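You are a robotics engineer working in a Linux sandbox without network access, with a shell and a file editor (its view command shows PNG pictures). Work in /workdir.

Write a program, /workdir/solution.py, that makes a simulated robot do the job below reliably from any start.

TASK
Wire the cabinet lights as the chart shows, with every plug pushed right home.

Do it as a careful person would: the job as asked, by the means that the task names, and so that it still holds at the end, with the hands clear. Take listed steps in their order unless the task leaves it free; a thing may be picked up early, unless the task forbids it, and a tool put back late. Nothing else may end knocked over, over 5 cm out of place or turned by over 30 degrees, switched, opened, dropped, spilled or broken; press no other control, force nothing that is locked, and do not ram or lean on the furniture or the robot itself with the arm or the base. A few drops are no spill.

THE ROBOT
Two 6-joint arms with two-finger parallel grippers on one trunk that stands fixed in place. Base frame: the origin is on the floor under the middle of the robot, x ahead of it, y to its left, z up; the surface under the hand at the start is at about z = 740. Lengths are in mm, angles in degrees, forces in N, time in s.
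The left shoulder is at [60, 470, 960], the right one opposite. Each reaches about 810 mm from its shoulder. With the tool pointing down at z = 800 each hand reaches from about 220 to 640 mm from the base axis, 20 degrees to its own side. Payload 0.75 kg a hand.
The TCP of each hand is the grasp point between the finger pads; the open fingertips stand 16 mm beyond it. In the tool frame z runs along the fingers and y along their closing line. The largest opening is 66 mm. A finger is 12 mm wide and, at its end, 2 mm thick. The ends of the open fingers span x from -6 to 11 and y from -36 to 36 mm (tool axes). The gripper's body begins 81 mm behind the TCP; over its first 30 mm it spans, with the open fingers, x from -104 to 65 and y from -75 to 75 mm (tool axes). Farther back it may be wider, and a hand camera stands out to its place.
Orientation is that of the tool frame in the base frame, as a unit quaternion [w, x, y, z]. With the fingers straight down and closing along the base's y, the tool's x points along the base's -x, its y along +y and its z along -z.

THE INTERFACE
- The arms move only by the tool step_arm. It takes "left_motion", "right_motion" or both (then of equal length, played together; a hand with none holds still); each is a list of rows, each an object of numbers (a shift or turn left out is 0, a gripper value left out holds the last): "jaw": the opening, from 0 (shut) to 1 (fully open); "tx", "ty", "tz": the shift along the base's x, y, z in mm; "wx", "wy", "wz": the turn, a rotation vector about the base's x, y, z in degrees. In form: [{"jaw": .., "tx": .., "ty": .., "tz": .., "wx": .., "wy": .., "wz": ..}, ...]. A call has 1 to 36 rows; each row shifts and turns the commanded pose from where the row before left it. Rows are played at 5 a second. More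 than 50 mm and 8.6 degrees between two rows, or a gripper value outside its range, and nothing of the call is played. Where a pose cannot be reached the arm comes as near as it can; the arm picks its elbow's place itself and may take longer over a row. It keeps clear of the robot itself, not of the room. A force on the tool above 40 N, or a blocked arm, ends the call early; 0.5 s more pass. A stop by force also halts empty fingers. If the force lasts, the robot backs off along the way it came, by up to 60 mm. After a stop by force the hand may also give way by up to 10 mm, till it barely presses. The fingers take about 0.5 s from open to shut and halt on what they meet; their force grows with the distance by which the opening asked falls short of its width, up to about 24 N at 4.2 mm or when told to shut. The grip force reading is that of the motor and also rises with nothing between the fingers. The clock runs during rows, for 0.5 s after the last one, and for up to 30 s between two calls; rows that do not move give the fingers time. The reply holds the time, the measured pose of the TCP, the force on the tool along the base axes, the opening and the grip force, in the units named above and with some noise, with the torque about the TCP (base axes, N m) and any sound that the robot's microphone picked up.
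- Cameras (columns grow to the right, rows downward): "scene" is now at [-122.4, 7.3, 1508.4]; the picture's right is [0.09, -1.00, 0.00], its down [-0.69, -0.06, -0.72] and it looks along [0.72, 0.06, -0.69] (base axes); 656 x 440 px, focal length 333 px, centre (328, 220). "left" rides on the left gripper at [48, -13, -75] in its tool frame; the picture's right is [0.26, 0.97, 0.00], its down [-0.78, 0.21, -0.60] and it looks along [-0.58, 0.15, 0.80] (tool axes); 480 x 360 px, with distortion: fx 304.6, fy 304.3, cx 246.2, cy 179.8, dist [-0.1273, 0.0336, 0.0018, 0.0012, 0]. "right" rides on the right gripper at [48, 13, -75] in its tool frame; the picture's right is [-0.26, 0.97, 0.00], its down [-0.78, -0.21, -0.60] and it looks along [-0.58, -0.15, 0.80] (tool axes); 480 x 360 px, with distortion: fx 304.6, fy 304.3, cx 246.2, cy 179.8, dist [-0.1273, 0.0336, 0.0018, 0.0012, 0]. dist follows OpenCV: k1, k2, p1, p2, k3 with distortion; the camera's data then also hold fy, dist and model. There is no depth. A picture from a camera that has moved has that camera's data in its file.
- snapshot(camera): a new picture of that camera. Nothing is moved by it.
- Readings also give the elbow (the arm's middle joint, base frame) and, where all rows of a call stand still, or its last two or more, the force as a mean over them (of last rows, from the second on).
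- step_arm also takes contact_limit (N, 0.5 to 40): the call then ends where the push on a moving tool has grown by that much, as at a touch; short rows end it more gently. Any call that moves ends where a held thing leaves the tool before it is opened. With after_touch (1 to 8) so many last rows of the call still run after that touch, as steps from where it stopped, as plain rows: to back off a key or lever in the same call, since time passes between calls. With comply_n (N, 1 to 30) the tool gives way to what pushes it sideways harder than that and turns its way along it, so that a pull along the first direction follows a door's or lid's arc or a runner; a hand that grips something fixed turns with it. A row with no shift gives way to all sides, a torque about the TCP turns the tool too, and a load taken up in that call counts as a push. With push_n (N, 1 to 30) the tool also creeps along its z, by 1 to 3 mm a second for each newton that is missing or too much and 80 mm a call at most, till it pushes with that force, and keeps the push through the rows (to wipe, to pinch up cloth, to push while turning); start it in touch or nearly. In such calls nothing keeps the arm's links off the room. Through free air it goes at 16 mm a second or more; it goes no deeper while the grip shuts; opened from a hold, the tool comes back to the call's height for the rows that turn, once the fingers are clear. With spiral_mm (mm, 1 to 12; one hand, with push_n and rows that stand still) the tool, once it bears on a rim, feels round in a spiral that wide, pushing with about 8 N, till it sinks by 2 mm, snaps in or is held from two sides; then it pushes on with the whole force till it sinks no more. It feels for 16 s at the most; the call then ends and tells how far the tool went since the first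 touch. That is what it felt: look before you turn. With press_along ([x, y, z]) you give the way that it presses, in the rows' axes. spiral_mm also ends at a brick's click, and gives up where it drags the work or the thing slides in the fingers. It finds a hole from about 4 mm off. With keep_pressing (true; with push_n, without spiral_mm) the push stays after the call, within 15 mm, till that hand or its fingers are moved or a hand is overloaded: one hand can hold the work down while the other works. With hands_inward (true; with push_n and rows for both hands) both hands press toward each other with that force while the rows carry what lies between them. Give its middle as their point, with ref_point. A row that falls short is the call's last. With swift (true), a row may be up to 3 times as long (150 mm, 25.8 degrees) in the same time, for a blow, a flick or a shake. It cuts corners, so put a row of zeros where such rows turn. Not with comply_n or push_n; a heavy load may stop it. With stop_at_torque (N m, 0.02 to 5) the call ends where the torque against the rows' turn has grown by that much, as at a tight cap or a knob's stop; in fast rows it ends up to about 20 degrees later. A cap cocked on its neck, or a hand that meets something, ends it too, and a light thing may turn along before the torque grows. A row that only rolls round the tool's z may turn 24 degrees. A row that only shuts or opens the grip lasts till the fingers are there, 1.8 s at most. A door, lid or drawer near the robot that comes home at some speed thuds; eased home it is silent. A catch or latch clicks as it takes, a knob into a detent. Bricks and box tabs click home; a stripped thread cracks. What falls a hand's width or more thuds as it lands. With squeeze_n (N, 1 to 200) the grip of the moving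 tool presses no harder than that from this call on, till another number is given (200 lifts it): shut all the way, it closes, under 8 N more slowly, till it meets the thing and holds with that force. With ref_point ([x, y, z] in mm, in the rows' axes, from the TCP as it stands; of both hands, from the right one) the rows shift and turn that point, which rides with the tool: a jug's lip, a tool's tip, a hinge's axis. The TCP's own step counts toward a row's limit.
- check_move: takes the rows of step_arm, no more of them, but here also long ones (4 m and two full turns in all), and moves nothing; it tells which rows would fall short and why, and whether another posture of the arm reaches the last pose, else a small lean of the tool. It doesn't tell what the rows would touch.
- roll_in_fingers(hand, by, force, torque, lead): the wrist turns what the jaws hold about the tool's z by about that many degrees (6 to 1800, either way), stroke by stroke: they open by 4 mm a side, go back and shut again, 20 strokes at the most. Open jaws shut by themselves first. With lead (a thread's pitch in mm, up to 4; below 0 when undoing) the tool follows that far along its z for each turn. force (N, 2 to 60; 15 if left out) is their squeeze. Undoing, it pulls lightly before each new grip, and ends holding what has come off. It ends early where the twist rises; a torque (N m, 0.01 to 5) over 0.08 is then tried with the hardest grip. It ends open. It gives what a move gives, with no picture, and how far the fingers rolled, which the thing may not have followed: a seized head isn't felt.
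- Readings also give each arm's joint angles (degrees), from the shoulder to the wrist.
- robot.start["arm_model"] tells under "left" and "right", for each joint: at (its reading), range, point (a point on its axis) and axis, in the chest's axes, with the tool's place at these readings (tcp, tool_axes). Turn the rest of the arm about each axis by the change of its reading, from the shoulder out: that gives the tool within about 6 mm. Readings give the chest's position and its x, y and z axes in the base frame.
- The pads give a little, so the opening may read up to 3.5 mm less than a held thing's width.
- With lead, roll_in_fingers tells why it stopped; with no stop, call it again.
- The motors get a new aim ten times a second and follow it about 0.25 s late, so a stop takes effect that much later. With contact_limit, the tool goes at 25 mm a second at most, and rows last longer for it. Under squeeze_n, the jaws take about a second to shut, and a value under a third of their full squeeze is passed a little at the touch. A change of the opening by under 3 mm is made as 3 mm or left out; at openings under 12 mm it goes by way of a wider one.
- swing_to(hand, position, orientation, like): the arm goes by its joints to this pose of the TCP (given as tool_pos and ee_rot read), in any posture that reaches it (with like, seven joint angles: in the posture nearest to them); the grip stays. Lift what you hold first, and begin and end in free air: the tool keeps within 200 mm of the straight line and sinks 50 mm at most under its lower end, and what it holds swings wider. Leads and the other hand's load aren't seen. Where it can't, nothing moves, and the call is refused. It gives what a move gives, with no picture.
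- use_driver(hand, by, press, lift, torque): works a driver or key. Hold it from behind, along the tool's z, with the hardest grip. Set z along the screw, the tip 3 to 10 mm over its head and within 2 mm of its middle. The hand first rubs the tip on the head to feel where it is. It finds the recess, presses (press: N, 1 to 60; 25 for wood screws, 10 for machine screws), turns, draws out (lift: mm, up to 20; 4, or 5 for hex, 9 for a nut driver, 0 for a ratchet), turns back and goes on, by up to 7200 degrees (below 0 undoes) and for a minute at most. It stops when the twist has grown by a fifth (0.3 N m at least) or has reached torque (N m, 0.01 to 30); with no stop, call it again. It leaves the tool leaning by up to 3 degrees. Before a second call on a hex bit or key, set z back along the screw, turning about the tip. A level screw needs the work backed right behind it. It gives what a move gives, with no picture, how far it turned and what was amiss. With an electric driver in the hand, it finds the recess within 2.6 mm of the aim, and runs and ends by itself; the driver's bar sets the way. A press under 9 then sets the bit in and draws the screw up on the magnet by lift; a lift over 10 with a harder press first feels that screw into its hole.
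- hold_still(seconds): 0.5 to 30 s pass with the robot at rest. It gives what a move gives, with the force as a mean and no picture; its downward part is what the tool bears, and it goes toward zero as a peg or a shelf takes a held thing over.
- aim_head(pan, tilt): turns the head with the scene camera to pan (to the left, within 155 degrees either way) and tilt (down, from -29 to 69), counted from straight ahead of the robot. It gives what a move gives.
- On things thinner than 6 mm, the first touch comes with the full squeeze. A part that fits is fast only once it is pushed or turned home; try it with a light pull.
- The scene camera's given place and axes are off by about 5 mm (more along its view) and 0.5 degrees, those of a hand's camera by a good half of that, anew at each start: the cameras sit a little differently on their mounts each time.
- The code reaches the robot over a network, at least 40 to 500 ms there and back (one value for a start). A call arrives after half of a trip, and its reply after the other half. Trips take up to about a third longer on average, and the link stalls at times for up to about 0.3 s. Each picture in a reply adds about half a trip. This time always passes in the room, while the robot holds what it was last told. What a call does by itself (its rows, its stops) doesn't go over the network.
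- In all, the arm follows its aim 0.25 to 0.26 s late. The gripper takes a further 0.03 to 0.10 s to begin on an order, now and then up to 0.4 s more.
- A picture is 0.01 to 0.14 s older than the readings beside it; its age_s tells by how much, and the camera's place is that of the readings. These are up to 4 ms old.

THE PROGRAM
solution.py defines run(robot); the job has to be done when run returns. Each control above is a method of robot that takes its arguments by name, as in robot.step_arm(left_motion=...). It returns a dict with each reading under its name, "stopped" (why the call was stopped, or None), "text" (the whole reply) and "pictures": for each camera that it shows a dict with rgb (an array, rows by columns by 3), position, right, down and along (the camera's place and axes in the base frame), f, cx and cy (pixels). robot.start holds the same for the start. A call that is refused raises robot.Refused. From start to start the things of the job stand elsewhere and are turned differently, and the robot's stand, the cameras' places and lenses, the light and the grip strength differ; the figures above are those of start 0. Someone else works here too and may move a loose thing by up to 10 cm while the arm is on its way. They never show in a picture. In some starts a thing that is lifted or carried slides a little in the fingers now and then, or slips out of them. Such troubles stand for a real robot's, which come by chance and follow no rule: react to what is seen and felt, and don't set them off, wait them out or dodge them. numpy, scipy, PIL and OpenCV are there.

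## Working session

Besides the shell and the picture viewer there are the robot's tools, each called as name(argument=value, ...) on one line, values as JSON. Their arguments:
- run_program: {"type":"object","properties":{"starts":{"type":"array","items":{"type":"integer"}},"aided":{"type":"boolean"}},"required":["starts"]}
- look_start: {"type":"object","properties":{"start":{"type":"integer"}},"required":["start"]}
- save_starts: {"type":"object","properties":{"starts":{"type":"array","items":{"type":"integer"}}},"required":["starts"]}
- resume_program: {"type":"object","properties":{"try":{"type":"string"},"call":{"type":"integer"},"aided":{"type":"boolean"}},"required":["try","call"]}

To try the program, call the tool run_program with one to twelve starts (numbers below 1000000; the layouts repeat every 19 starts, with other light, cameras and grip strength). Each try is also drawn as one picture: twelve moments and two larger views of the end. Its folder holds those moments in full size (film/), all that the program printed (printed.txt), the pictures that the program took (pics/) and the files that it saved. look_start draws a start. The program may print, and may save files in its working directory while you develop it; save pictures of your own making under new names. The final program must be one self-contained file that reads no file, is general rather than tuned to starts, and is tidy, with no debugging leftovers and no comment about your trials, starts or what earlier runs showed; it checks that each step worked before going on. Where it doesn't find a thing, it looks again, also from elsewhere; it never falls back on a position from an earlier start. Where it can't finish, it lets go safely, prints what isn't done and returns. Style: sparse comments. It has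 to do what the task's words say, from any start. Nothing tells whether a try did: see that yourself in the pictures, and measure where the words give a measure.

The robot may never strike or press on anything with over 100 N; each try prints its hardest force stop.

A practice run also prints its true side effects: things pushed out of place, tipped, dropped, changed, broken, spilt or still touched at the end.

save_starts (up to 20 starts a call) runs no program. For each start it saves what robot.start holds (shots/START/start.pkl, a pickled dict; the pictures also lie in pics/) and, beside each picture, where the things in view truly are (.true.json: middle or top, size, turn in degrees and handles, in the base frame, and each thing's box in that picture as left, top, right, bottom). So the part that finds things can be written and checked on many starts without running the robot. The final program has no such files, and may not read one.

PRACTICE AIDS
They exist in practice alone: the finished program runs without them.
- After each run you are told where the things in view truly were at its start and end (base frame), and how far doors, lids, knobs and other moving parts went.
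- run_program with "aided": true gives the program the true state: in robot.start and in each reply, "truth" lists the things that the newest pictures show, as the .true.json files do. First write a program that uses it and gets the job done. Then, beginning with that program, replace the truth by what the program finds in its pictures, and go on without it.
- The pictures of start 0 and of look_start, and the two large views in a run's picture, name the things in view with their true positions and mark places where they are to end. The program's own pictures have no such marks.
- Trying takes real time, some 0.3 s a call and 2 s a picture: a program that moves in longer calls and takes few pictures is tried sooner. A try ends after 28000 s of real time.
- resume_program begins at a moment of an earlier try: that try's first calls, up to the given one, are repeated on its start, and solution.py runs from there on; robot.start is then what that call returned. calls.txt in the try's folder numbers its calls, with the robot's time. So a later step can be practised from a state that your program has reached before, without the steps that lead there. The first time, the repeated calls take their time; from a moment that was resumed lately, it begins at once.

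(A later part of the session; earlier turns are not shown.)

```bash
cd /workdir && sed -n 1,390p src/e_task.py
```

```text
HEEL, TOE = np.array([7.9, 0, 16.2]), np.array([-1.8, 0, 16.2])
FINGER_BACK = np.array([(x, 2 + 0.44 * up, 16.2 - up) for up in (0, 8, 16, 24) for x in (7.9 + 0.2 * up, -1.8 - 0.35 * up)])
CLEAR_Z, CARRY_Z, HOIST_Z = 110.0, 75.0, 190.0
# The lean of the fingers against a plug: the best one, and the greatest that still shows its pin and socket.
BEST_PITCH, WORK_PITCH = 4, 20
# The hand that holds the panel keeps this far from the other one, and this near to the panel's middle.
HOLD_GAP, HOLD_RANGE = 200, 330
Lean = namedtuple("Lean", "cost pitch roll")


def pin_tip(kind):
    return (BODY_LENGTH / 2 + PINS[kind][1]) * X


def boot_end(plug):
    return carry(plug, -(BODY_LENGTH / 2 + BOOT_LENGTH) * X)


def plug_at(socket, depth=None, rise=0.0):
    """The pose of a plug whose pin is this deep in the socket, or right home."""
    kind = SOCKET_KIND[socket]
    depth = PINS[kind][1] if depth is None else depth
    return pose(np.array([depth, SOCKETS[socket], SOCKET_Z + rise]) - pin_tip(kind))


def fingertip_height(hand):
    return carry(hand, [HEEL, TOE])[:, 2].min()


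def grasp_pose(plug, pitch, roll=0.0, lift=0.0):
    """The hand astride the plug's body with its fingertips at the underside, rolled about the pin, then drawn back by lift."""
    hand = hand_pose((0, 0, 0), pitch - dip(plug), heading(plug))
    underside = plug[:3, 3] + turn(heading(plug) * Z) @ turn(dip(plug) * Y) @ (-8, 0, -BODY_WIDTH / 2)
    hand[:3, 3] = underside - hand[:3, :3] @ (HEEL + lift * Z)
    return plug @ pose(rotation=turn(roll * X)) @ inverse(plug) @ hand


def rolls(arm, plug):
    """Leaning sideways toward the shoulder adds to the reach; the plug then rolls into line with the pads."""
    return -np.sign(carry(inverse(plug), arm.shoulder)[1]) * np.array([0, 6, 12, 18])


def fouling(hand, opening):
    """How deep the fingers would be in a box."""
    points = np.concatenate([(FINGER_BACK + opening / 2 * Y) * [1, side, 1] for side in (1, -1)])
    x, y, z = carry(hand, points).T
    return np.max((ground(x, y) == BOX_HEIGHT) * np.maximum(BOX_HEIGHT - z, 0))


def clears_room(hand):
    """Whether the gripper's body is clear of the boxes, the panel and the chart behind it."""
    x, _, z = carry(hand, GRIPPER_CORNERS).T
    return ((z > 8 + BOX_HEIGHT * (x < BOX_DEPTH + 10)) & (x < PANEL_X[1] + 5 + 0.5 * (z - TABLE_Z))).all()


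def facing(arm, plug):
    """The plug, turned a little if the wrist could not roll far enough to line up with it."""
    twist = arm.twist(grasp_pose(plug, 0))
    return nudged(plug, np.r_[0, 0, 0, 0, 0, np.clip(twist, -163, 163) - twist])


def serves(arm, socket, astride, reach):
    """Whether the arm can push a plug into the socket, given the hand's pose on the plug."""
    return arm.clears_trunk(plug_at(socket, -12) @ astride) and arm.stretch(plug_at(socket) @ astride) < reach


def leaves_room(arm, socket):
    """Whether the other hand has room to hold the panel while this one works at the socket."""
    return abs(SOCKETS[socket] - arm.sign * HOLD_GAP) <= HOLD_RANGE


def socket_lean(arm, socket):
    """How this arm best leans its fingers, forward and sideways, to work at the socket."""
    options = [Lean(np.inf, BEST_PITCH, 0)]
    for roll in rolls(arm, plug_at(socket)):
        for pitch in range(-6, WORK_PITCH - 7, 2):
            if all(serves(arm, socket, grasp_pose(pose(), pitch + slip, roll), REACH - 8) for slip in (-3, 4)):
                strain = 0.15 * max(arm.stretch(grasp_pose(plug_at(socket), pitch, roll)) - 520, 0)
                options.append(Lean(abs(pitch - BEST_PITCH) + abs(roll) + strain + 60 * (not leaves_room(arm, socket)), pitch, roll))
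    return min(options)


def best_grasp(arm, plug, wanted, reach=REACH):
    """The cost and the pose of this arm's best grasp on the plug, leaning as nearly by the wanted pitch as may be."""
    plug = facing(arm, plug)
    options = [(np.inf, grasp_pose(plug, dip(plug) + 20))]
    for roll in rolls(arm, plug):
        for pitch in range(-12, 76, 2):
            hand = grasp_pose(plug, pitch, roll)
            if -30 < pitch - dip(plug) < 43 and arm.stretch(hand) < reach and clears_room(hand) and arm.clears_trunk(hand):
                options.append((0.5 * abs(pitch - wanted) + 1.2 * abs(roll) + 2 * fouling(hand, 22), hand))
    return min(options, key=lambda option: option[0])


def clearance(kind, plug):
    """How far the plug's lowest point is above what it lies on, which may be the ground beside an edge."""
    lowest = carry(plug, np.concatenate(PLUG_PARTS[kind]))[:, 2].min()
    gaps = lowest - ground(*(plug[:2, 3] + 8 * np.array([(0, 0), (1, 1), (1, -1), (-1, 1), (-1, -1)])).T)
    return gaps[np.argmin(abs(gaps))]


def measure(view, kind, guess, doubt):
    """Where a loose plug lies, seen from close by: flat, unless a tilt fits much better."""
    x, y, z = guess[:3, 3]
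    resting = ground(x, y) + BODY_WIDTH / 2
    flats = [pose((x, y, height), turn(heading(guess) * Z)) for height in [z] + [resting] * int(abs(z - resting) > 3)]
    plug, share = max((fit_plug(view, kind, flat, (doubt, doubt, 0.5 * doubt, 0, 0, doubt), 2 * doubt, hops=1) for flat in flats),
                      key=lambda fit: fit[1])
    if share < 0.85:
        tilted, tilted_share = fit_plug(view, kind, guess, (doubt, doubt, 0.7 * doubt, 14, 14, doubt), 2 * doubt, hops=3)
        if tilted_share > share + 0.1 + 0.002 * abs(dip(tilted)) and not sunk(tilted) and clearance(kind, tilted) > -6:
            plug, share = tilted, tilted_share
    if share < (0.33 if plug_coloured(view, kind, plug) else 0.5):
        raise Trouble("the plug is not where it was")
    gap = clearance(kind, plug)
    if -18 < gap < (4.5 if abs(dip(plug)) < 1 else 0):
        plug = along_ray(view, plug, ray_scale(view, plug, plug[2, 3] - gap))
    return plug


def mate_side(plug, plugs):
    """Whether the other end of the plug's lead lies to its left (1) or right (-1); 0 if that is not seen."""
    ends = [other.pose[1, 3] for other in plugs if linked(plug, other)]
    if len(plug.cable) > 34 and not crosses_row(plug):
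        ends.append(plug.cable[-1, 1])
    return np.sign(ends[0] - plug.pose[1, 3]) if ends else 0


def crosses_row(plug):
    return plug.cable[:, 0].min() < BOX_DEPTH - 20


def linked(plug, other):
    """Whether one cable is seen to join the two plugs behind the boxes."""
    return other is not plug and any(joins(a, b) and not crosses_row(a) for a, b in ((plug, other), (other, plug)))


def same_place(plug, other):
    return distance(plug, other) < 12 and plug[:3, 0] @ other[:3, 0] > 0.94


def unlikeliness(plug):
    """The doubt about a find; the labels on the boxes look much like white plugs."""
    x, y, _ = plug.pose[:3, 3]
    labelled = plug.kind == "white" and row_template([x], [y]).min() >= 200
    doubt = 500 * max(0.8 - plug.share, 0) + 3 * max(12 - len(plug.cable), 0) + 3 * max(abs(dip(plug.pose)) - 20, 0)
    return doubt + 100 * (ground(x, y) > 0) + 200 * (ground(x, y) < 0) + 200 * labelled


def depth_in(view, socket, latched):
    """How deep the view shows a plug to be in this socket, or None. Only a clear outline gainsays a latched one."""
    kind = SOCKET_KIND[socket]
    depths = np.arange(PINS[kind][1], 3, -1.0)
    plug, share = max((fit_plug(view, kind, plug_at(socket, depth), (3, 0.7, 0.7, 10, 2, 1), 3) for depth in depths[::5]),
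                      key=lambda fit: fit[1])
    if share > 0.65:
        return carry(plug, pin_tip(kind))[0]
    if latched:
        return depths[0]
    # Shadows and cables spoil the outline sooner than the colour, which puts a plug some 3 mm too deep.
    shares = np.array([coloured_share(view, kind, plug_at(socket, depth)) for depth in depths])
    return depths[np.argmax(shares > shares.max() - 0.05)] - 3 if shares.max() > 0.7 else None


class Grip:
    """A plug between an arm's fingers."""

    def __init__(self, arm, kind, lying, roll):
        self.arm, self.kind, self.lying, self.roll = arm, kind, lying, roll
        self.scale, self.share = 1.0, 0.0
        guess = inverse(arm.pose) @ lying
        lean = np.degrees(np.arctan2(guess[2, 0], -guess[0, 0]))
        self.held = pose(guess[:3, 3] * [1, 0, 1], hand_pose((0, 0, 0), -lean)[:3, :3])

    @property
    def pose(self):
        return self.arm.pose @ self.held

    @property
    def holds(self):
        return 9 < self.arm.opening < 18

    @property
    def is_deep(self):
        """Whether the fingertips are near the plug's underside: past its middle, yet clear of the panel at a socket."""
        return -SOCKET_Z + 0.5 < carry(inverse(self.held), HEEL)[2] < -1

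    @property
    def pitch(self):
        return np.degrees(np.arcsin(self.held[2, 0]))

    def hand_for(self, plug):
        return plug @ pose(rotation=turn(self.roll * X)) @ inverse(self.held)

    def aim_at(self, socket):
        """Roll about the pin as little as the reach to the socket needs; tells whether the arm can then serve it."""
        for roll in rolls(self.arm, plug_at(socket)):
            self.roll = roll
            if self.arm.stretch(self.hand_for(plug_at(socket))) < REACH - 8:
                break
        return serves(self.arm, socket, self.hand_for(pose()), FULL_REACH - 5)

    def suits(self, socket):
        return self.aim_at(socket) and -10 < self.pitch < WORK_PITCH - 3

    def tip(self, socket):
        return carry(self.pose, pin_tip(self.kind)) - [0, SOCKETS[socket], SOCKET_Z]

    def is_in(self, socket, depth=4.0, play=5.5):
        tip = self.tip(socket)
        return depth < tip[0] < PINS[self.kind][1] + 8 and np.linalg.norm(tip[1:]) < play

    def fit(self, view, doubt, reach, hops):
        # A wide opening means that the square body is held by two opposite edges.
        roll = 45.0 if self.arm.opening > 14 else 0.0
        centred = self.arm.pose @ pose(self.held[:3, 3] * [1, 0, 1], self.held[:3, :3])
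        return fit_plug(view, self.kind, along_ray(view, centred, 1 / self.scale), doubt, reach, hops, roll)

    def view(self):
        if not self.holds:
            raise Trouble("the fingers do not hold the plug")
        return self.arm.look()

    def first_look(self, tilt):
        """Find the plug in the fingers, doubting its pitch by so many degrees, and by more if nothing fits."""
        view = self.view()
        for doubt in (tilt, 8):
            seen, self.share = self.fit(view, (4, 0.2, 3, 0, doubt, 0.4), 14, 2 * (doubt > 3))
            if self.share > 0.3:
                self.held = inverse(self.arm.pose) @ seen
                return

    def look(self, wide=False):
        """Measure the plug in the fingers and the hand over the boxes; tells whether the boxes were recognised."""
        view = self.view()
        seen, self.share = self.fit(view, (0.5, 0.2, 0.5, 0, 0.3, 0.2), 0, 0)
        if self.share < 0.85:
            slid, share = self.fit(view, (5, 0.2, 4, 0, 8, 0.4), 20, 2)
            if share > max(self.share + 0.17, 0.4):
                seen, self.share = slid, share
        if self.share > 0.3:
            self.held = inverse(self.arm.pose) @ along_ray(view, seen, self.scale)
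        hide_plug(view, self.kind, inverse(view.camera) @ seen)
        return self.arm.fix(view) or wide and self.arm.fix(view, wide=True)

    def touches_face(self):
        """The tip bears on the box, which tells its true distance from the camera."""
        eye, tip = (self.arm.pose @ self.arm.mount)[:3, 3], carry(self.pose, pin_tip(self.kind))
        factor = np.clip(self.scale * (0.4 - eye[0]) / (tip[0] - eye[0]), 0.95, 1.06) / self.scale
        self.scale *= factor
        self.held = inverse(self.arm.pose) @ pose(eye + factor * (self.pose[:3, 3] - eye), self.pose[:3, :3])


class Job:
    def __init__(self, robot):
        self.robot, self.grip, self.socket = robot, None, None
        self.filled, self.home = set(), set()
        # Where the lead in hand was last known to be, and where its plug has been set down.
        self.lead_seen, self.laid = None, []
        # Where the other leads' plugs lie, and finds that proved false.
        self.strangers, self.duds = [], []
        base = find_panel(robot.start["pictures"]["scene"])
        base = self.search_panel() if base is None else base
        self.arms = [Arm(robot, side, base) for side in ("left", "right")]
        for arm in self.arms:
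            arm.register(View(robot.start["pictures"][arm.side]))

    def search_panel(self):
        for aim in (None, (0, 48), (20, 45), (-20, 45), (0, 60)):
            if aim:
                self.robot.aim_head(pan=aim[0], tilt=aim[1])
            base = find_panel(self.robot.snapshot(camera="scene")["pictures"]["scene"])
            if base is not None:
                return base
        raise Trouble("the light panel is not to be seen")

    def follow_panel(self):
        base = self.search_panel()
        for arm in self.arms:
            arm.rebase(base)

    def other(self, arm):
        return self.arms[arm.side == "left"]

    def nearer_arm(self, y):
        return min(self.arms, key=lambda arm: abs(arm.shoulder[1] - y))

    def park(self, arm):
        goal = arm.base @ hand_pose((330, 430 * arm.sign, PANEL_Z + 240))
        if distance(goal, arm.pose) > 40:
            arm.travel(goal, goal[2, 3] - 60)

    def overlook(self, arm, x, y, pitch=0):
        self.park(self.other(arm))
        for moved in (False, True):
            if moved:
                self.park(arm)
                self.follow_panel()
            arm.travel(arm.within_reach(hand_pose((x, y, 180), pitch)), CLEAR_Z, opening=FULL_OPENING)
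            view = arm.look()
            if arm.fix(view) or arm.fix(view, wide=True):
                return view
        raise Trouble("the boxes are not to be seen")

    def views_around(self, x, y):
        """Views from ever farther to the sides: behind the boxes and before them, beginning where x is."""
        for aside in (0, 110, -110, 220, -220):
            across = np.clip(y + aside, PANEL_Y[0] + 50, PANEL_Y[1] - 50)
            arm = self.nearer_arm(across)
            for behind in (x > BOX_DEPTH, x <= BOX_DEPTH):
                if behind:
                    yield self.overlook(arm, 50, across)
                    arm.move(arm.within_reach(hand_pose((60, across, 180), 20)))
                    yield arm.look()
                else:
                    yield self.overlook(arm, -20, across, -22)
                    yield self.overlook(arm, -75, across, -22)

    def plan(self, plug, socket):
        """The cost of getting the plug to the socket, and the arm that takes it, be it only to bring it nearer."""
        options = []
        for arm in self.arms:
            cost, pitch, _ = socket_lean(arm, socket)
            options.append((min(cost, 100) + min(best_grasp(arm, plug, pitch)[0], 200), arm))
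        return min(options, key=lambda option: option[0] + 0.01 * option[1].stretch(grasp_pose(plug, 0)))

    def first_end(self, plug, plugs, sockets):
        """The cost of beginning a lead with this plug, and its socket."""
        (x, y, _), seen = plug.pose[:3, 3], mate_side(plug, plugs)
        side = seen or np.copysign(1, self.lead_seen[1] - y)
        # The loop lies flat if the two ends do not cross, and the first one is best led away from the other.
        socket = min(sockets, key=lambda name: side * SOCKETS[name])
        cost = np.clip(side * (SOCKETS[socket] - y) + 20, 0, 60) + 40 * (not seen) + 200 * self.is_stranger(plug)
        cost += 1.5 * max(abs(y + 40 * side - self.lead_seen[1]) - 20, 0) + np.clip(x - 180, -60, 0)
        return cost + 0.5 * max(abs(heading(plug.pose)) - 45, 0) + 0.7 * self.plan(plug.pose, socket)[0], socket

    def is_stranger(self, plug):
        return any(same_place(plug.pose, place) for place in self.strangers)

    def second_end(self, plug, plugs, wired):
        """How unlikely it is that this plug's cable leads to the socket `wired`."""
        boot = boot_end(plug.pose)
        span = np.linalg.norm(boot - boot_end(plug_at(wired)))
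        if span > CABLE_LENGTH or self.is_stranger(plug):
            return np.inf
        # Behind the boxes, part of the cable is used up by its turn at the socket.
        excess = max(span - CABLE_LENGTH + 65, 0) * (boot[0] > BOX_DEPTH) + 2 * max(boot[0] - 168, 0)
        ties = [30 if self.is_stranger(other) or self.doubt(other) > 100 else 300 for other in plugs if linked(plug, other)]
        return 0.1 * span + 8 * excess + 120 * (not crosses_row(plug)) + max(ties, default=0)

    def is_loose(self, plug):
        reach = 20 if plug.pose[0, 0] > 0.94 else 13
        return all(distance(plug.pose, plug_at(socket, depth)) > reach for socket in self.filled for depth in (None, 5))

    def tries(self, place):
        return sum(np.linalg.norm(place[:3, 3] - dud[:3, 3]) < 17 for dud in self.duds)

    def doubt(self, plug):
        """The cable's bend behind a plug that is in may look like another plug."""
        bends = sum(distance(plug.pose, pose(boot_end(plug_at(socket)) - 10 * X)) < 24 for socket in self.filled)
        return unlikeliness(plug) + 120 * (self.tries(plug.pose) + min(bends, 1))

    def neighbours(self, kind):
        """The plugs of this colour to the right of the next lead, which are not to be mistaken for its ends."""
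        y = self.lead_seen[1] - 110
        if sum(SOCKET_KIND[name] == kind for name in SOCKETS.keys() - self.filled) <= 2 or y < PANEL_Y[0]:
            return []
        return [plug for plug in find_plugs(self.overlook(self.nearer_arm(y), 50, y), kind, 0.0) if self.is_loose(plug)]

    def find(self, kind, sockets, wired):
        """The plug to take next and its socket. The more doubtful the best find, the longer it looks on."""
        plugs = [] if wired else self.neighbours(kind)
        for count, view in enumerate(self.views_around(*self.lead_seen)):
            for level in (0.0, BOX_HEIGHT, TABLE_Z):
                plugs = distinct(plugs + [plug for plug in find_plugs(view, kind, level) if self.is_loose(plug)])
                options = [(self.second_end(plug, plugs, wired), sockets[0]) if wired else self.first_end(plug, plugs, sockets)
                           for plug in plugs]
                costs = [cost + self.doubt(plug) for plug, (cost, _) in zip(plugs, options)]
                if min(costs, default=np.inf) < min(90 + 30 * count, 420):
                    chosen = plugs[np.argmin(costs)]
                    if not wired:
                        self.strangers = [plug.pose for plug in plugs if plug is not chosen and not linked(plug, chosen)]
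                    return chosen.pose, options[np.argmin(costs)][1]
        self.duds = []
        raise Trouble(f"no loose {kind} plug is to be seen")

    def grasp(self, arm, kind, lying, wanted):
        approach = best_grasp(arm, lying, wanted, REACH + 5)[1] @ pose(-55 * Z)
        arm.travel(arm.within_reach(approach), CLEAR_Z, opening=36)
        self.duds.append(lying)
```

```bash
cd /workdir && sed -n 391,770p src/e_task.py; cat devhook.py; cat mkres.py; cat body_lead.py
```

```text
        for lift, doubt in ((20, 9), (4, 4)):
            view = arm.look()
            arm.fix(view)
            lying = measure(view, kind, lying, doubt)
            cost, hand = best_grasp(arm, lying, wanted, REACH + 8)
            if cost == np.inf:
                raise Trouble("the plug is out of reach")
            arm.settle(hand @ pose(-lift * Z), 2.0, 28 if fouling(hand, 28) < 2 else 20)
        if fingertip_height(hand) < ground(*carry(hand, HEEL)[:2]) + 2:
            arm.press(-Z, 3, 6)
            if arm.pose[2, 3] > hand[2, 3] + 4:
                arm.press(-Z, 7, 6)
            hand[2, 3] = arm.pose[2, 3]
        if np.linalg.norm(offset(arm.pose, hand)[:3]) > 2.5:
            arm.settle(hand, 2.5)
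        self.close_on(arm, kind, lying)
        self.duds.pop()

    def close_on(self, arm, kind, lying, roll=0.0):
        arm.jaws(0, 4)
        self.grip = Grip(arm, kind, lying, roll)
        self.grip.first_look(0.5 if abs(dip(lying)) < 1 else 6)

    def release(self, arm):
        self.grip = None
        arm.jaws(25, 3)
        arm.move(arm.pose @ pose(-45 * Z))

    def set_down(self, socket):
        """Lay the held plug behind the boxes, near where it lay, and where a hand can take it to the socket."""
        grip, arm = self.grip, self.grip.arm
        x, y, _ = grip.lying[:3, 3]
        tilt = max(grip.pitch - 40, 0)

        def hand_over(place):
            return grip.hand_for(nudged(place, np.r_[0, 0, 5 + 0.6 * tilt, 0, 0, 0]) @ pose(rotation=turn(tilt * Y)))

        def cost(place):
            repeats = sum(distance(place, earlier) < 25 for earlier in self.laid)
            return (distance(place, grip.lying) + abs(place[1, 3] - y) + 100 * repeats
                    + 6 * max(self.plan(place, socket)[0], 10) + 20 * max(arm.stretch(hand_over(place)) - REACH, 0))

        lie = turn(np.clip(heading(grip.lying), -25, 25) * Z)
        place = min((pose((along, across, BODY_WIDTH / 2), lie) for along in np.arange(max(x, 130), 124, -20)
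                     for across in np.clip(y + np.arange(-120, 121, 30), PANEL_Y[0] + 40, PANEL_Y[1] - 40)), key=cost)
        self.lead_seen = place[:2, 3]
        self.laid.append(place)
        goal = hand_over(place)
        arm.travel(goal, goal[2, 3] + 15 if grip.pose[0, 3] > BOX_DEPTH + 40 else CARRY_Z, pace=15)
        arm.press(-Z, 3, 6)
        self.release(arm)

    def route(self, socket, partner):
        """Places for the held plug on its way over the boxes, such that its cable comes to lie flat before them."""
        (x, y, _), goal, other = self.grip.pose[:3, 3], SOCKETS[socket], SOCKETS[partner]
        if partner in self.filled:
            # Hoisting draws the cable out from between the boxes; coming in low from behind rolls the loop out ahead.
            return [(30, 0.6 * other + 0.4 * goal, HOIST_Z), (135 - 0.5 * abs(goal - other), goal, 55), (20, goal, 46)]
        # Passing on the outside of its own cable leaves that hooked toward the other socket, without a twist.
        side = np.sign(goal - other)
        outside = side * max(side * y + 60, side * goal)
        return [(max(x - 40, BOX_DEPTH), outside, CARRY_Z), (10, outside, CARRY_Z)]

    def carry_over(self, socket):
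        """Bring the held plug over the boxes, to hover before its socket."""
        grip, arm = self.grip, self.grip.arm
        if grip.suits(socket):
            hover = grip.hand_for(plug_at(socket, -12, 34))
        else:
            hover = grasp_pose(plug_at(socket, -16, 34), *socket_lean(arm, socket)[1:])
        if grip.pose[0, 3] > -30:
            places = [grip.hand_for(pose(place)) for place in self.route(socket, PARTNER[socket])]
            lifted = nudged(arm.pose, np.r_[-10, 0, 45, 0, 0, 0])
            arm.move(*[arm.within_reach(hand, REACH + 4) for hand in [lifted] + places], hover, pace=18)
        else:
            arm.travel(hover, CARRY_Z, pace=18)
        if not grip.look():
            self.regain_sight(socket)
            arm.travel(hover, CARRY_Z, pace=18)

    def line_up(self, socket):
        """Bring the held plug level before its socket."""
        grip, share = self.grip, self.grip.share
        for attempt in range(4):
            if not grip.suits(socket) and attempt < 2:
                self.level_plug(socket)
            if grip.is_deep and grip.aim_at(socket):
                grip.arm.settle(grip.hand_for(plug_at(socket, -12)), 2.5)
                grip.look()
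                if abs(dip(grip.pose)) < 5 and max(share, grip.share) > 0.3:
                    return
        raise Trouble("the plug lies askew in the fingers")

    def level_plug(self, socket):
        """Press the plug onto the panel with a light grip, so that it pivots between the fingers until it lies flat."""
        grip, arm = self.grip, self.grip.arm
        _, pitch, roll = socket_lean(arm, socket)
        drop = abs(np.sin(np.radians(grip.pitch - pitch))) * (pin_tip(grip.kind)[0] + 5)
        arm.move(grasp_pose(plug_at(socket, -16, BODY_WIDTH / 2 - SOCKET_Z + drop + 4), pitch, roll), pace=15)
        arm.press(-Z, 3, 6)
        arm.press(-Z, 8, 16, squeeze_n=5)
        arm.jaws(0, 4, squeeze_n=200)
        arm.press(-Z, 1, 4)
        pivoted = [grip.held @ pose(-5 * X, turn(-angle * Y)) @ pose(5 * X) for angle in np.linspace(0, dip(grip.pose), 20)]
        grip.held = min(pivoted, key=lambda held: abs(clearance(grip.kind, arm.pose @ held)))
        grip.held = inverse(arm.pose) @ pose(max(-clearance(grip.kind, grip.pose), 0) * Z) @ grip.pose
        arm.move(nudged(arm.pose, np.r_[0, 0, 8, 0, 0, 0]))
        grip.first_look(2)

    def regain_sight(self, socket):
        """Look at the boxes from higher up, where the shut fingers do not hide them."""
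        grip, arm = self.grip, self.grip.arm
        for moved in (False, True):
            if moved:
                self.follow_panel()
            arm.move(arm.within_reach(hand_pose((35, SOCKETS[socket], 125))), pace=18)
            if grip.look(wide=True):
                return
        raise Trouble("the socket is not to be seen")

    def hold_panel(self, holder, beside):
        """Press the panel down and back with shut fingers, on a bare spot as near to the work as is safe."""
        lean = turn(-25 * holder.sign * X) @ hand_pose((0, 0, 0))[:3, :3]
        for xs in ((105, 130), (-60, -35))[::holder.sign]:
            spots = [pose((x, beside + holder.sign * aside, 26), lean) for aside in range(HOLD_GAP, 620, 30) for x in xs]
            spots = [spot for spot in spots
                     if abs(spot[1, 3]) <= HOLD_RANGE and holder.clears_trunk(spot) and holder.stretch(spot) < REACH - 23][:10]
            if spots:
                break
        else:
            raise Trouble("the panel cannot be held")
        holder.travel(holder.within_reach(spots[0] @ pose(-100 * Z)), CLEAR_Z + 30, opening=0)
        view = holder.look()
        holder.fix(view)

        def clutter(spot):
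            x, y, _ = carry(spot, 26 * Z)
            image, seen = view.flatten(x + np.arange(-14.0, 15), y + np.arange(-14.0, 15), 0.0)
            red = image[..., 0] / panel_colour(view)[0]
            return max(np.mean(seen & ((red < 0.52) | (red > 1.3))) + 0.1 * np.mean(~seen), 0.02)

        spot = min(spots, key=clutter)
        holder.move(spot @ pose(-50 * Z), spot)
        holder.press(-Z, 5, 6)
        self.bear_down(holder)

    def bear_down(self, holder):
        self.other(holder).overloaded = False
        for _ in range(2):
            if not holder.press(np.array([-0.3, 0, -1]), 20, 8, comply_n=2, keep_pressing=True)["stopped"]:
                return
        raise Trouble("the panel cannot be held")

    def edge_forward(self, socket, rise):
        """Move the pin up to the hole in short steps along its axis, until it is in or bears on something."""
        grip, ahead = self.grip, 0.0
        for step in range(16):
            grip.look()
            tip = grip.tip(socket)
            ahead = max(0.0, ahead + depth - tip[0]) if step else 0.0
            if tip[0] > 4 or ahead > 4 or np.linalg.norm(grip.arm.force) > 25:
                return
            lined_up = np.hypot(tip[1], tip[2] - rise) < 0.7 + 0.07 * step
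            depth = max(tip[0] + 2.5, -5)
            if not lined_up and tip[0] < -0.5:
                depth = min(depth, -2.5)
            grip.arm.move(grip.hand_for(plug_at(socket, depth, rise)))

    def enter(self, socket):
        """Put the pin's tip into the hole. Its height is seen least well, so that is varied after a miss."""
        grip, arm = self.grip, self.grip.arm
        arm.glide(5)
        arm.snapped = False
        for rise in (0, 0, 2, -2, 0, 0):
            self.edge_forward(socket, rise)
            for force, rows, options in ((7, 6, {"comply_n": 1}), (10, 10, {"spiral_mm": 3.5})):
                if grip.is_in(socket, -7) and not grip.is_in(socket, 6):
                    arm.press(X, force, rows, **options)
                    grip.look()
            if grip.is_in(socket):
                return self.filled.add(socket)
            if grip.is_in(socket, -7):
                grip.touches_face()
            self.back_out(socket)
            arm.settle(grip.hand_for(plug_at(socket, -7)), 2.5)
        raise Trouble("the pin does not find the hole")

    def back_out(self, socket):
        arm = self.grip.arm
        arm.settle(nudged(arm.pose, np.r_[-6 - max(self.grip.tip(socket)[0], 0), 0, 0, 0, 0, 0]), 2.5)

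    def push_home(self, socket):
        """With the panel held, push until the plug snaps home; tells whether it has. A fresh grip unjams it."""
        arm, kind = self.grip.arm, self.grip.kind
        for attempt in range(3):
            # An overload ends the other hand's pressure, and the arm backs off by itself.
            if arm.overloaded:
                self.bear_down(self.other(arm))
            if socket not in self.filled:
                arm.settle(self.grip.hand_for(plug_at(socket, -12)), 2.5)
                self.enter(socket)
            elif attempt:
                depth = min(self.grip.tip(socket)[0], PINS[kind][1])
                arm.jaws(20, 3)
                self.close_on(arm, kind, plug_at(socket, depth), self.grip.roll)
            arm.shove(1, lambda: arm.snapped or self.grip.tip(socket)[0] > PINS[kind][1] + 9)
            self.grip.look()
            if arm.snapped and self.grip.tip(socket)[0] > 4:
                self.home.add(socket)
                return True
            if not self.grip.is_in(socket):
                self.filled.remove(socket)
            elif attempt:
                return False
        raise Trouble("the plug does not stay in its socket")

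    def start_over(self, socket):
        """Draw the plug out and swing it aside, which frees a cable caught under it."""
        grip, arm = self.grip, self.grip.arm
        arm.shove(-1, lambda: grip.tip(socket)[0] < -3)
        grip.look()
        if grip.tip(socket)[0] < 0:
            self.filled.remove(socket)
            aside = pose(np.copysign(35, SOCKETS[PARTNER[socket]] - SOCKETS[socket]) * Y)
            raised = plug_at(socket, -25, 17)
            arm.move(*map(grip.hand_for, (plug_at(socket, -12), raised, aside @ raised, plug_at(socket, -12, 17))), pace=10)
            grip.look()

    def connect(self, kind, sockets, wired):
        """Put a plug into one of these sockets; wired is the socket that holds the lead's other end, if any."""
        lying, self.socket = self.find(kind, sockets, wired)
        self.lead_seen, socket = lying[:2, 3], self.socket
        arm = self.plan(lying, socket)[1]
        if self.tries(lying) % 2 and best_grasp(self.other(arm), lying, BEST_PITCH)[0] < 30:
            arm = self.other(arm)
        if distance(arm.pose, lying) > distance(self.other(arm).pose, lying):
            self.overlook(arm, 20, lying[1, 3])
        cost, pitch, _ = socket_lean(arm, socket)
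        self.grasp(arm, kind, lying, pitch)
        for name in SOCKETS:
            if self.grip.is_in(name, 2, 13) and SOCKET_KIND[name] == kind and abs(heading(self.grip.pose)) < 25:
                return self.reseat(name) if name in sockets else self.release(arm)
        if cost == np.inf or not self.grip.is_deep or self.grip.pitch > 48:
            return self.set_down(socket)
        self.carry_over(socket)
        self.line_up(socket)
        if leaves_room(arm, socket):
            self.hold_panel(self.other(arm), SOCKETS[socket])
        self.enter(socket)
        self.duds, self.laid = [], []
        self.lead_seen = np.array([2 * BOX_DEPTH, (SOCKETS[socket] + lying[1, 3]) / 2])
        if leaves_room(arm, socket):
            self.push_home(socket)
        self.release(arm)

    def is_latched(self, socket):
        """A plug that has snapped home leaves only with a pop."""
        return socket in self.home and not any(arm.popped for arm in self.arms)

    def shows_home(self, socket, depth):
        return socket in self.home and (depth or 0) > PINS[SOCKET_KIND[socket]][1] - (5 if self.is_latched(socket) else 2.5)

    def secure(self, socket):
        """Look at a plug from close by; unless it has snapped home and still is, grip it afresh and push again."""
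        kind, arm = SOCKET_KIND[socket], min(self.arms, key=lambda arm: socket_lean(arm, socket))
        _, pitch, roll = socket_lean(arm, socket)
        self.overlook(arm, -30, SOCKETS[socket])
        for lift in (50, 25):
            arm.settle(grasp_pose(plug_at(socket), pitch, roll, lift), 3.0, 36)
            view = arm.look()
            arm.fix(view)
            depth = depth_in(view, socket, self.is_latched(socket))
            if depth is not None:
                break
        if self.shows_home(socket, depth):
            return
        self.home.discard(socket)
        self.filled.remove(socket)
        self.lead_seen = plug_at(socket, -10)[:2, 3]
        if depth is None:
            return
        for lift in (20, 0):
            arm.settle(grasp_pose(plug_at(socket, depth - 4), pitch, roll, lift), 1.5, 24)
        arm.glide(4)
        self.close_on(arm, kind, plug_at(socket, depth), roll)
        self.reseat(socket)

    def reseat(self, socket):
        """Push home a gripped plug that is in its socket already; if it will not snap, draw it out and begin again."""
        arm = self.grip.arm
        self.socket, arm.snapped = socket, False
        self.filled.add(socket)
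        self.hold_panel(self.other(arm), SOCKETS[socket])
        if not self.push_home(socket):
            self.start_over(socket)
            self.push_home(socket)
        self.release(arm)

    def inspect(self):
        """Look along the row, and see to each plug that does not plainly show as right home."""
        pending = sorted(self.filled, key=SOCKETS.get)
        while pending:
            group = [socket for socket in pending if SOCKETS[socket] < SOCKETS[pending[0]] + 130]
            pending, y = pending[len(group):], (SOCKETS[group[0]] + SOCKETS[group[-1]]) / 2
            view = self.overlook(self.nearer_arm(y), -45, y)
            for socket in group:
                if not self.shows_home(socket, depth_in(view, socket, self.is_latched(socket))):
                    self.attempt(self.secure, socket)

    def let_go(self):
        """Take the hands off the work; a plug that is not in a socket is laid down first."""
        grip = self.grip
        for arm in self.arms:
            if arm.pose[2, 3] < CLEAR_Z and not (grip and arm is grip.arm):
                self.release(arm) if arm.opening > 3 else self.park(arm)
        if grip:
            self.grip, self.lead_seen = grip, grip.pose[:2, 3]
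            if grip.holds and self.socket not in self.filled:
                if -6 < grip.tip(self.socket)[0] < 20 and grip.pose[2, 3] < BOX_HEIGHT:
                    self.back_out(self.socket)
                self.set_down(self.socket)
            else:
                self.release(grip.arm)

    def attempt(self, step, *arguments):
        """Do a step; if it goes wrong, leave things so that it can be tried afresh."""
        try:
            step(*arguments)
        except (Trouble, self.robot.Refused) as trouble:
            print(trouble)
            for _ in range(3):
                try:
                    return self.let_go()
                except (Trouble, self.robot.Refused):
                    self.grip = None

    def wire_lead(self, number):
        kind, *ends = CHART[number]
        self.lead_seen = np.array([PANEL_X[1], np.interp(number + 0.5, (0, len(CHART)), PANEL_Y[::-1])])
        self.strangers, secured = [], []
        for _ in range(16):
            sockets = [name for name in ends if name not in self.filled]
            unsure = [name for name in ends if name in self.filled - self.home and secured.count(name) < 2]
            if unsure:
                secured.append(unsure[0])
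                self.attempt(self.secure, unsure[0])
            elif sockets:
                self.attempt(self.connect, kind, sockets, next((name for name in ends if name in self.filled), None))
        return self.filled >= set(ends)

    def wire(self):
        for arm in self.arms:
            self.attempt(self.park, arm)
        for arm in self.arms[::-1]:
            self.attempt(self.overlook, arm, 0, 170 * arm.sign)
        for _ in range(3):
            wired = all(self.wire_lead(number) for number in range(len(CHART)))
            self.attempt(self.inspect)
            if not wired or len(self.home) == len(SOCKETS):
                break
        for arm in self.arms:
            self.attempt(self.park, arm)


def run(robot):
    try:
        job = Job(robot)
    except Trouble as trouble:
        print("Nothing is wired:", trouble)
        return
    job.wire()
    missing = [socket for socket in SOCKETS if socket not in job.home]
    print("Not plugged home: " + ", ".join(missing) if missing else "All plugs are home.")


import pickle,sys,time
np.set_printoptions(precision=1,suppress=True,linewidth=220)
_T=open('trace.txt','w')
_S={'n':0,'t':0,'truth':None,'all':{}}
def _tr(*a): print(f"[{_S['n']} {_S['t']:.0f}]",*a,file=_T,flush=True)
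def _org(t):
    for x in t:
        if x['name']=='light panel': b=x['centre'];_S['org']=np.array([b[0]-63,b[1]+10,758.])
class _Log:
    def __init__(s, r):
        s._r = r; s.start = r.start; s.Refused = r.Refused; s._f = open('log.pkl', 'wb')
        pickle.dump(('start', {}, r.start), s._f)
    def __getattr__(s, name):
        def call(**k):
            o = getattr(s._r, name)(**k);_S['n']+=1;_S['t']=o.get('time_s',_S['t'])
            pickle.dump((name, k, o), s._f); s._f.flush()
            if name=='snapshot' and o.get('truth'): _S['truth']=o['truth'];_org(o['truth'])
            if name=='step_arm':
                x=[l for l in o['text'].split('\n') if not l.startswith(('left_','right_','left joints','right joints','chest','head ','time','stops so'))]
                h='left' if 'left_motion' in k else 'right'
                if 'push_n' in k: _tr('   press',h,k['push_n'],o[h+'_tool_pos'],o.get(h+'_mean force'),*x)
                elif x: _tr('   !!',h,*x)
            return o
        return call
def _wrap(cls,name,after):
    f=getattr(cls,name)
    def g(s,*a,**k):
        try: r=f(s,*a,**k)
        except Trouble as e: _tr(name,'TROUBLE',e);raise
        after(s,r,*a,**k);return r
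    setattr(cls,name,g)
def _p(P): return f'{P[:3,3]} h{heading(P):.0f} d{dip(P):.0f}'
def _true(kind,P):
    T=_S['truth']
    if not T or 'org' not in _S: return ''
    c=carry(P,(PINS[kind][1]/2-5,0,0));L=[(np.array(t['centre'])-_S['org'],t) for t in T if t['name']==kind+' plug']
    if not L: return ''
    q,t=min(L,key=lambda q:np.linalg.norm(q[0]-c))
    return f"| err {c-q} true d{90-t['tilt']}"
_V=open('views.pkl','wb')
def _keep(tag,kind,what,view):
    pickle.dump((_S['n'],tag,kind,what,view.camera,np.packbits(view.clear>0.5)),_V);_V.flush()
_fp=find_plugs
def find_plugs(view,kind,level):
    P=_fp(view,kind,level);_tr('plugs',level,*[f'{_p(p.pose)} {p.share:.2f} {len(p.cable)} {[j for j,q in enumerate(P) if q is not p and joins(p,q)]};' for p in P])
    _keep('find',kind,(level,[tuple(p) for p in P]),view);return P
_fit=fit_plug
def fit_plug(view,kind,guess,doubt,reach,hops=0,roll=0.0):
    r=_fit(view,kind,guess,doubt,reach,hops,roll)
    who=sys._getframe(1).f_code.co_name
    if who in ('measure','fit'):
        _tr('      fit',offset(guess,r[0]),f'{r[1]:.2f}');_keep(who,kind,(guess,r[0],r[1]),view)
    return r
_me=measure
def measure(view,kind,guess,doubt):
    r=_me(view,kind,guess,doubt);_tr('  measure',_p(r),_true(kind,r));return r
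_fx=Arm.fix
def _fix(s,v,wide=False):
    p=s.pose;r=_fx(s,v,wide);_tr('      fix',s.side,'wide'*wide,r,offset(p,s.pose));_keep('fix',s.side,r,v);return r
Arm.fix=_fix
_wrap(Arm,'settle',lambda s,r,g,*a,**k:_tr('      settle',offset(g,s.pose)))
_wrap(Job,'find',lambda s,r,*a:_tr('FIND',a,_p(r[0]),r[1]))
_di=depth_in
def depth_in(v,so,l):
    r=_di(v,so,l);_tr('depth',so,r);_keep('depth',so,r,v);return r
_wrap(Job,'grasp',lambda s,r,arm,kind,*a:_tr('grasp',arm.side,'r%.0f'%np.degrees(np.arcsin(arm.pose[2,1])),arm.opening,'p%.0f'%np.degrees(np.arcsin(s.grip.held[2,0])),'share %.2f'%s.grip.share,s.grip.held[:3,3],_p(s.grip.pose),_true(kind,s.grip.pose)))
_wrap(Grip,'look',lambda s,r,*a,**k:_tr('    look',r,'%.2f'%s.share,'held',s.held[:3,3],'tip',carry(s.pose,pin_tip(s.kind)),f'h{heading(s.pose):.0f} d{dip(s.pose):.0f}',_true(s.kind,s.pose)))
_wrap(Grip,'touches_face',lambda s,r,*a:_tr('  TOUCH scale %.3f'%s.scale,carry(s.pose,pin_tip(s.kind))))
for _n in ('carry_over','line_up','hold_panel','enter','set_down','regain_sight','let_go','follow_panel','secure','inspect','overlook','start_over','bear_down','reseat'):
    _wrap(Job,_n,lambda s,r,*a,_n=_n,**k:_n=='overlook' or _tr(_n,'done'))
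_wrap(Job,'push_home',lambda s,r,so,*a:_tr('HOME' if so in s.home else 'NOT HOME',so,'roll',s.grip.roll))
_wrap(Arm,'add_force',lambda s,r,f:_tr('     shove',s.drag-s.force,s.pose[:3,3],'p%.1f'%np.degrees(np.arcsin(s.pose[0,2]))))
_wrap(Arm,'shove',lambda s,r,*a:s.snapped or _tr('NOSNAP',a[0]))
_wrap(Arm,'glide',lambda s,r,f:_tr('   drag',s.drag))
_wrap(Job,'level_plug',lambda s,r,so:_tr('LEVEL','-','p%.0f'%s.grip.pitch,'share %.2f'%s.grip.share,s.grip.held[:3,3],_p(s.grip.pose),_true(s.grip.kind,s.grip.pose)))
_wrap(Job,'connect',lambda s,r,*a:None)
_run=run
def run(robot):
    t=robot.start.get('truth');t0=time.time()
    if t: _org(t)
    _run(_Log(robot))
    _tr('END real',round(time.time()-t0),'cpu',round(time.process_time()))
# mkres.py body.py RUN:CALL ... : solution.py that restores the job's state at those calls and runs body(job)
import sys,os,pickle,base64,zlib,numpy as np
from dev import readlog
class Stop(BaseException): pass
def state(run,call):
    path=f'states/{run}_{call}.pkl'
    if os.path.exists(path): return pickle.load(open(path,'rb'))
    L=readlog(run);src=open(f'runs/{run}/solution.py').read().split('import pickle,sys,time')[0]
    G={};exec(src,G);G['print']=lambda *a:None
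    class R:
        class Refused(Exception): pass
        start=L[0][2];i=0
        def __getattr__(s,name):
            def f(**k):
                s.i+=1
                if s.i>call:
                    fr=sys._getframe(1);S['stack']=[]
                    while fr:
                        if 'self' in fr.f_locals and type(fr.f_locals['self']).__name__=='Job':
                            S['stack'].append((fr.f_code.co_name,{a:b for a,b in fr.f_locals.items() if isinstance(b,(str,int,float,list,tuple,np.ndarray,type(None))) and a not in('plugs','options','spots','arguments')}))
                        fr=fr.f_back
                    raise Stop
                assert L[s.i][0]==name,(s.i,name)
                return L[s.i][2]
            return f
    S={};job=G['Job'](R())
    try: job.wire()
    except Stop: pass
    slim=lambda o:{a:b for a,b in o.items() if a not in('pictures','truth')}
    S.update(time=[o[2]['time_s'] for o in L[:call+1] if 'time_s' in o[2]][-1],start=slim(L[0][2]),n=call,
      arms=[{a:(slim(b) if a=='reply' else b) for a,b in vars(arm).items() if a!='robot'} for arm in job.arms],
      job={a:b for a,b in vars(job).items() if a not in('robot','arms','grip')},
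      grip=job.grip and {a:(job.arms.index(b) if a=='arm' else b) for a,b in vars(job.grip).items()},
      org=[t['centre'] for o in L[:call+1] for t in o[2].get('truth') or [] if t['name']=='light panel'][-1:])
    os.makedirs('states',exist_ok=True);pickle.dump(S,open(path,'wb'));return S
if __name__=='__main__':
    A=[]
    for spec in sys.argv[2:]:
        run,c=spec.split(':');S=state(run,int(c));A.append(S);print(spec,S['time'],[a for a,b in S['stack']],S['job']['socket'])
    blob=base64.b64encode(zlib.compress(pickle.dumps(A))).decode()
    open('solution.py','w').write(open('core.py').read()+open('devhook.py').read()+f'''
import base64,zlib
def _run(robot):
    S=min(pickle.loads(zlib.decompress(base64.b64decode({blob!r}))),key=lambda S:abs(S['time']-robot.start['time_s']))
    robot.start={{**robot.start,**S['start']}};_S['n']=S['n']
    if S['org']: _org([dict(name='light panel',centre=S['org'][0])])
    job=Job.__new__(Job);job.robot=robot;vars(job).update(S['job']);job.arms=[]
    for d in S['arms']:
        arm=Arm(robot,d['side'],d['base']);vars(arm).update(d);job.arms.append(arm)
    job.grip=None
    if S['grip']:
        d=dict(S['grip']);d['arm']=job.arms[d['arm']];job.grip=Grip(d['arm'],d['kind'],d['lying'],0);vars(job.grip).update(d)
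    body(job,dict(S['stack']))
'''+open(sys.argv[1]).read())
def body(job,stack):
    n=stack['wire_lead']['number'];kind,*ends=CHART[n]
    job.grip=None
    for _ in range(6):
        sockets=[s for s in ends if s not in job.filled]
        if sockets: job.attempt(job.connect,kind,sockets,next((s for s in ends if s in job.filled),None))
    print(job.home)
```

```bash
cd /workdir && cat ed.py en.py tr.sh; python en.py 026_start154 2>&1 | tail -30; grep -n "press.* 10 " runs/026_start154/trace.txt | head
```

```text
def sub(path,old,new):
    s=open(path).read();assert s.count(old)==1,(s.count(old),old[:70]);open(path,'w').write(s.replace(old,new))
def between(path,a,b,new):
    s=open(path).read();i=s.index(a);j=s.index(b,i);open(path,'w').write(s[:i]+new+s[j:])
G,V,A,F,T=['/workdir/src/'+n+'.py' for n in('a_geometry','b_vision','c_arm','d_find','e_task')];D='/workdir/devhook.py'
# entries: per plug, calls from hold to enter done, touches and spirals
import re,sys
for run in sys.argv[1:]:
    print('\n'+run[9:],end=': ');cur=None
    for l in open(f'runs/{run}/trace.txt'):
        n=int(l.split()[0][1:])
        if 'line_up done' in l: cur=[n,'']
        if cur is None: continue
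        m=re.search(r'TOUCH scale (\S+) \[(.*?)\]',l)
        if m: cur[1]+='T'
        m=re.search(r'since the first touch: \[(.*?)\]',l)
        if m: cur[1]+='S(%s)'%','.join('%.0f'%float(v) for v in m[1].split(','))
        if re.search(r'press \w+ 7 ',l): cur[1]+='p'
        if 'enter done' in l or 'enter TROUBLE' in l: print(f"{cur[0]}+{n-cur[0]}{cur[1]}",end=' ');cur=None
#!/bin/bash
# tr.sh run from to [level]
awk -v a=$2 -v b=$3 '{n=substr($1,2)+0} n>=a && n<=b' /workdir/runs/$1/trace.txt | grep -v "^\[[0-9 ]*\] \{${4:-7}\}" | cut -c1-${5:-210}

154: 30+19 98+21p 162+19 216+29p 291+28pS(12,6,3) 351+23p 449:[317 455]    press left 10 [270.7, 6.7, 784.7] [-12.04, 6.84, -1.14] the left tool went since the first touch: [12.4, 6.5, 3.0]
```

```bash
cd /workdir && ls runs | tr '\n' ' '; nproc; free -g; df -h /workdir | tail -1
```

```text
002_start0 003_start0 003_start9 004_start0 005_start0 006_start0 007_start0 007_start9 008_start0 009_start0 009_start17 009_start24 009_start3 009_start33 009_start9 010_start0 011_start0 012_start38 012_start41 012_start42 012_start44 012_start47 012_start51 012_start52 012_start55 013_start3 014_start57 014_start58 014_start59 014_start60 014_start63 014_start66 014_start71 014_start74 015_start66 016_start66 017_start66 018_start77 018_start85 018_start93 019_start101 019_start104 019_start106 019_start108 019_start109 019_start112 019_start113 019_start95 019_start96 019_start97 019_start98 019_start99 020_start98 021_start98 022_start114 022_start115 022_start116 022_start117 022_start118 022_start120 022_start123 022_start127 022_start128 022_start130 022_start131 022_start132 023_start134 023_start135 023_start136 023_start138 023_start139 023_start142 023_start143 023_start144 023_start146 023_start147 023_start150 023_start151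 024_start115 025_start117 026_start152 026_start153 026_start154 026_start155 026_start156 026_start158 026_start161 026_start163 026_start165 026_start166 026_start169 026_start170 2
               total        used        free      shared  buff/cache   available
Mem:               3           0           3           0           0           3
Swap:              0           0           0
/dev/vda        252G   16G   66G  19% /
```

```bash
cd /workdir && ./tr.sh 026_start154 305 325 7; python en.py $(ls runs | grep -E '^02[36]_')
```

```text
[306 430]     look True 0.66 held [-1.8  0.1 10.5] tip [ -2.9 -57.3   8.5] h-0 d0 | err [ 1.1 -0.2 -0.5] true d-2
[308 431]     look True 0.67 held [-1.7  0.1 10.4] tip [ -2.8 -55.9   9.7] h0 d0 | err [ 1.2 -0.1 -0.1] true d-2
[310 432]     look True 0.62 held [-1.7  0.1 10.3] tip [ -2.2 -58.6  11.7] h0 d0 | err [ 1.8  0.4 -0.3] true d-2
[312 434]     look True 0.72 held [-1.2  0.   9.8] tip [  0.9 -58.5  12.9] h0 d2 | err [ 0.9  0.5 -0.3] true d-2
[314 435]     look True 0.81 held [-1.1  0.   9.8] tip [  0.4 -59.2  13.3] h0 d-0 | err [ 0.4 -0.2  0.2] true d-4
[315 437]    press left 7 [257.2, -1.1, 782.5] [-6.16, 6.74, 0.54]
[316 437]     look True 0.59 held [-1.1  0.   9.8] tip [  4.3 -58.   11.3] h-0 d0 | err [0.3 0.1 0.4] true d-4
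[317 455]    press left 10 [270.7, 6.7, 784.7] [-12.04, 6.84, -1.14] the left tool went since the first touch: [12.4, 6.5, 3.0]
[318 455]     look True 0.05 held [-1.1  0.   9.8] tip [ 12.2 -48.2  11.3] h-3 d3 | err [ 4.3  9.  -1.7] true d2
[319 456]    !! left stopped in row 2 (left hand): the force on the tool passed its limit at 40 N (the readings are from after the stop); the commanded pose is now the measured one
[319 456] settle TROUBLE the left hand was stopped on its way
[319 456] enter TROUBLE the left hand was stopped on its way
[319 456] connect TROUBLE the left hand was stopped on its way

134: 28+19 90+21p 154+31 226+25 299+17pS(9,-4,0) 355+21p 407+21p 454+21p 511+21pS(8,-0,-0) 564+21pS(9,0,-0) 
135: 29+42pS(19,-0,1) 110+19 168+25p 224+23p 291+25p 345+33p 411+34pS(6,0,-1) 474+21pS(9,0,-1) 528+31p 589+21pS(6,-0,2) 
136: 29+21p 97+19 155+27p 215+21p 276+29pS(6,-0,0) 342+27pS(9,-0,0) 401+21pS(5,-0,1) 470+33pS(3,0,-1) 567+21pS(7,1,0) 623+29p 
138: 28+17 93+19p 151+19p 203+27pS(15,0,1) 272+25p 334+21pS(8,-0,1) 385+21p 437+25pS(5,0,-2) 500+29pS(6,0,-0) 565+23pS(6,-0,1) 
139: 27+19 96+19 166+46pS(1,-0,-8)p 244+19p 307+15pS(9,-2,2) 362+51 449+19p 506+29pS(6,0,1) 571+27p 629+23pS(3,-0,-0) 
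142: 25+21p 88+21p 157+31p 221+19 299+25pS(9,-0,1) 363+21pS(7,-0,2) 414+21p 477+46ppS(4,-0,-0) 558+27pS(7,-1,-1) 622+19p 
143: 29+39pS(17,-0,1) 115+25pS(9,0,-0) 188+23 250+21p 315+13p 371+25p 433+25pS(3,-0,-0) 528+37p 602+35pS(8,-2,0) 668+19p 
144: 29+23p 107+21p 165+23p 225+19p 286+23p 350+29pS(7,0,-2) 415+21pS(7,-0,-1) 470+27p 542+27pS(6,-0,1) 598+21p 
146: 29+21p 96+23p 170+27p 232+21p 299+23p 375+21pS(9,0,-0) 436+19pS(7,0,1) 488+38 559+21pS(8,-1,0) 612+33p 
147: 30+21p 98+25pS(10,-0,0) 168+19 227+46pS(16,0,-0) 324+19pS(10,-0,-1) 365+25pS(8,1,2) 431+23pS(3,0,-2) 497+23pS(9,-1,-2) 560+80ppS(7,-3,6)pS(3,-1,0) 674+25p 
150: 26+31p 105+23pS(8,0,2) 171+21p 315+23p 382+29 442+27pS(3,-0,-0) 519+21p 595+35p 668+21pS(9,-0,-2) 712+21p 
151: 26+21pS(17,1,0) 89+23pS(17,-1,2) 155+17 207+19p 265+21pS(8,-1,-0) 317+25pS(7,-0,2) 458+25p 522+25pS(8,1,1) 586+42pp 654+21p 
152: 24+21p 88+25pS(13,0,2) 154+23p 212+21p 277+21p 348+21pS(6,1,0) 409+21p 460+23pS(7,-0,-1) 513+33p 578+29pS(3,0,-1) 
153: 28+23p 98+23pS(17,-0,1) 157+21p 233+21p 294+21p 352+21pS(7,1,1) 411+21pS(7,0,0) 466+21pS(9,0,-0) 519+21pS(9,-2,1) 573+21pS(13,1,0) 
154: 30+19 98+21p 162+19 216+29p 291+28pS(12,6,3) 351+23p 
155: 28+27p 91+19p 145+37p 265+21p 371+27p 430+25pS(8,-0,4) 487+27p 556+27p 611+29p 669+19p 
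156: 28+21p 90+21p 155+27 219+17 293+21pS(6,1,2) 371+29pS(6,1,-3) 442+19p 496+21p 542+21p 589+21p 
158: 25+23pS(17,0,2) 85+21pS(17,0,1) 152+40p 253+21p 317+19pS(5,0,-0) 381+33pS(8,1,-1) 452+19 505+23pS(7,0,0) 562+21p 611+21pS(7,-0,1) 
161: 28+19 94+19 166+19p 230+19p 298+23p 358+17pS(6,-0,-1) 410+27pS(6,-0,1) 477+23pS(3,0,0) 539+23pS(7,-0,0) 593+19p 
163: 25+21pS(11,-1,1) 98+21pS(12,1,3) 165+25p 224+27p 368+58ppS(7,0,0) 457+25pS(6,-0,-0) 518+23pS(6,-0,1) 563+19p 606+23p 687+21pS(13,1,0) 
165: 26+19p 90+25pS(18,-0,1) 154+39p 231+19p 298+23pS(9,0,2) 353+41pS(10,1,-0) 475+33pS(6,-0,1) 542+21pS(9,-1,1) 595+23pS(5,0,-0) 655+25p 
166: 28+19p 87+19p 174+19 230+21pS(14,0,2) 297+25pS(7,-1,-0) 364+21pS(8,-0,1) 423+62pS(2,-3,0)Tpp 530+13p 578+21p 632+21p 
169: 464+10 
170: 26+23 165+23pS(14,0,3) 235+21 290+19 355+27pS(7,-0,1) 417+23p 481+23pS(9,0,1) 546+23p 605+59p 693+19p 
```

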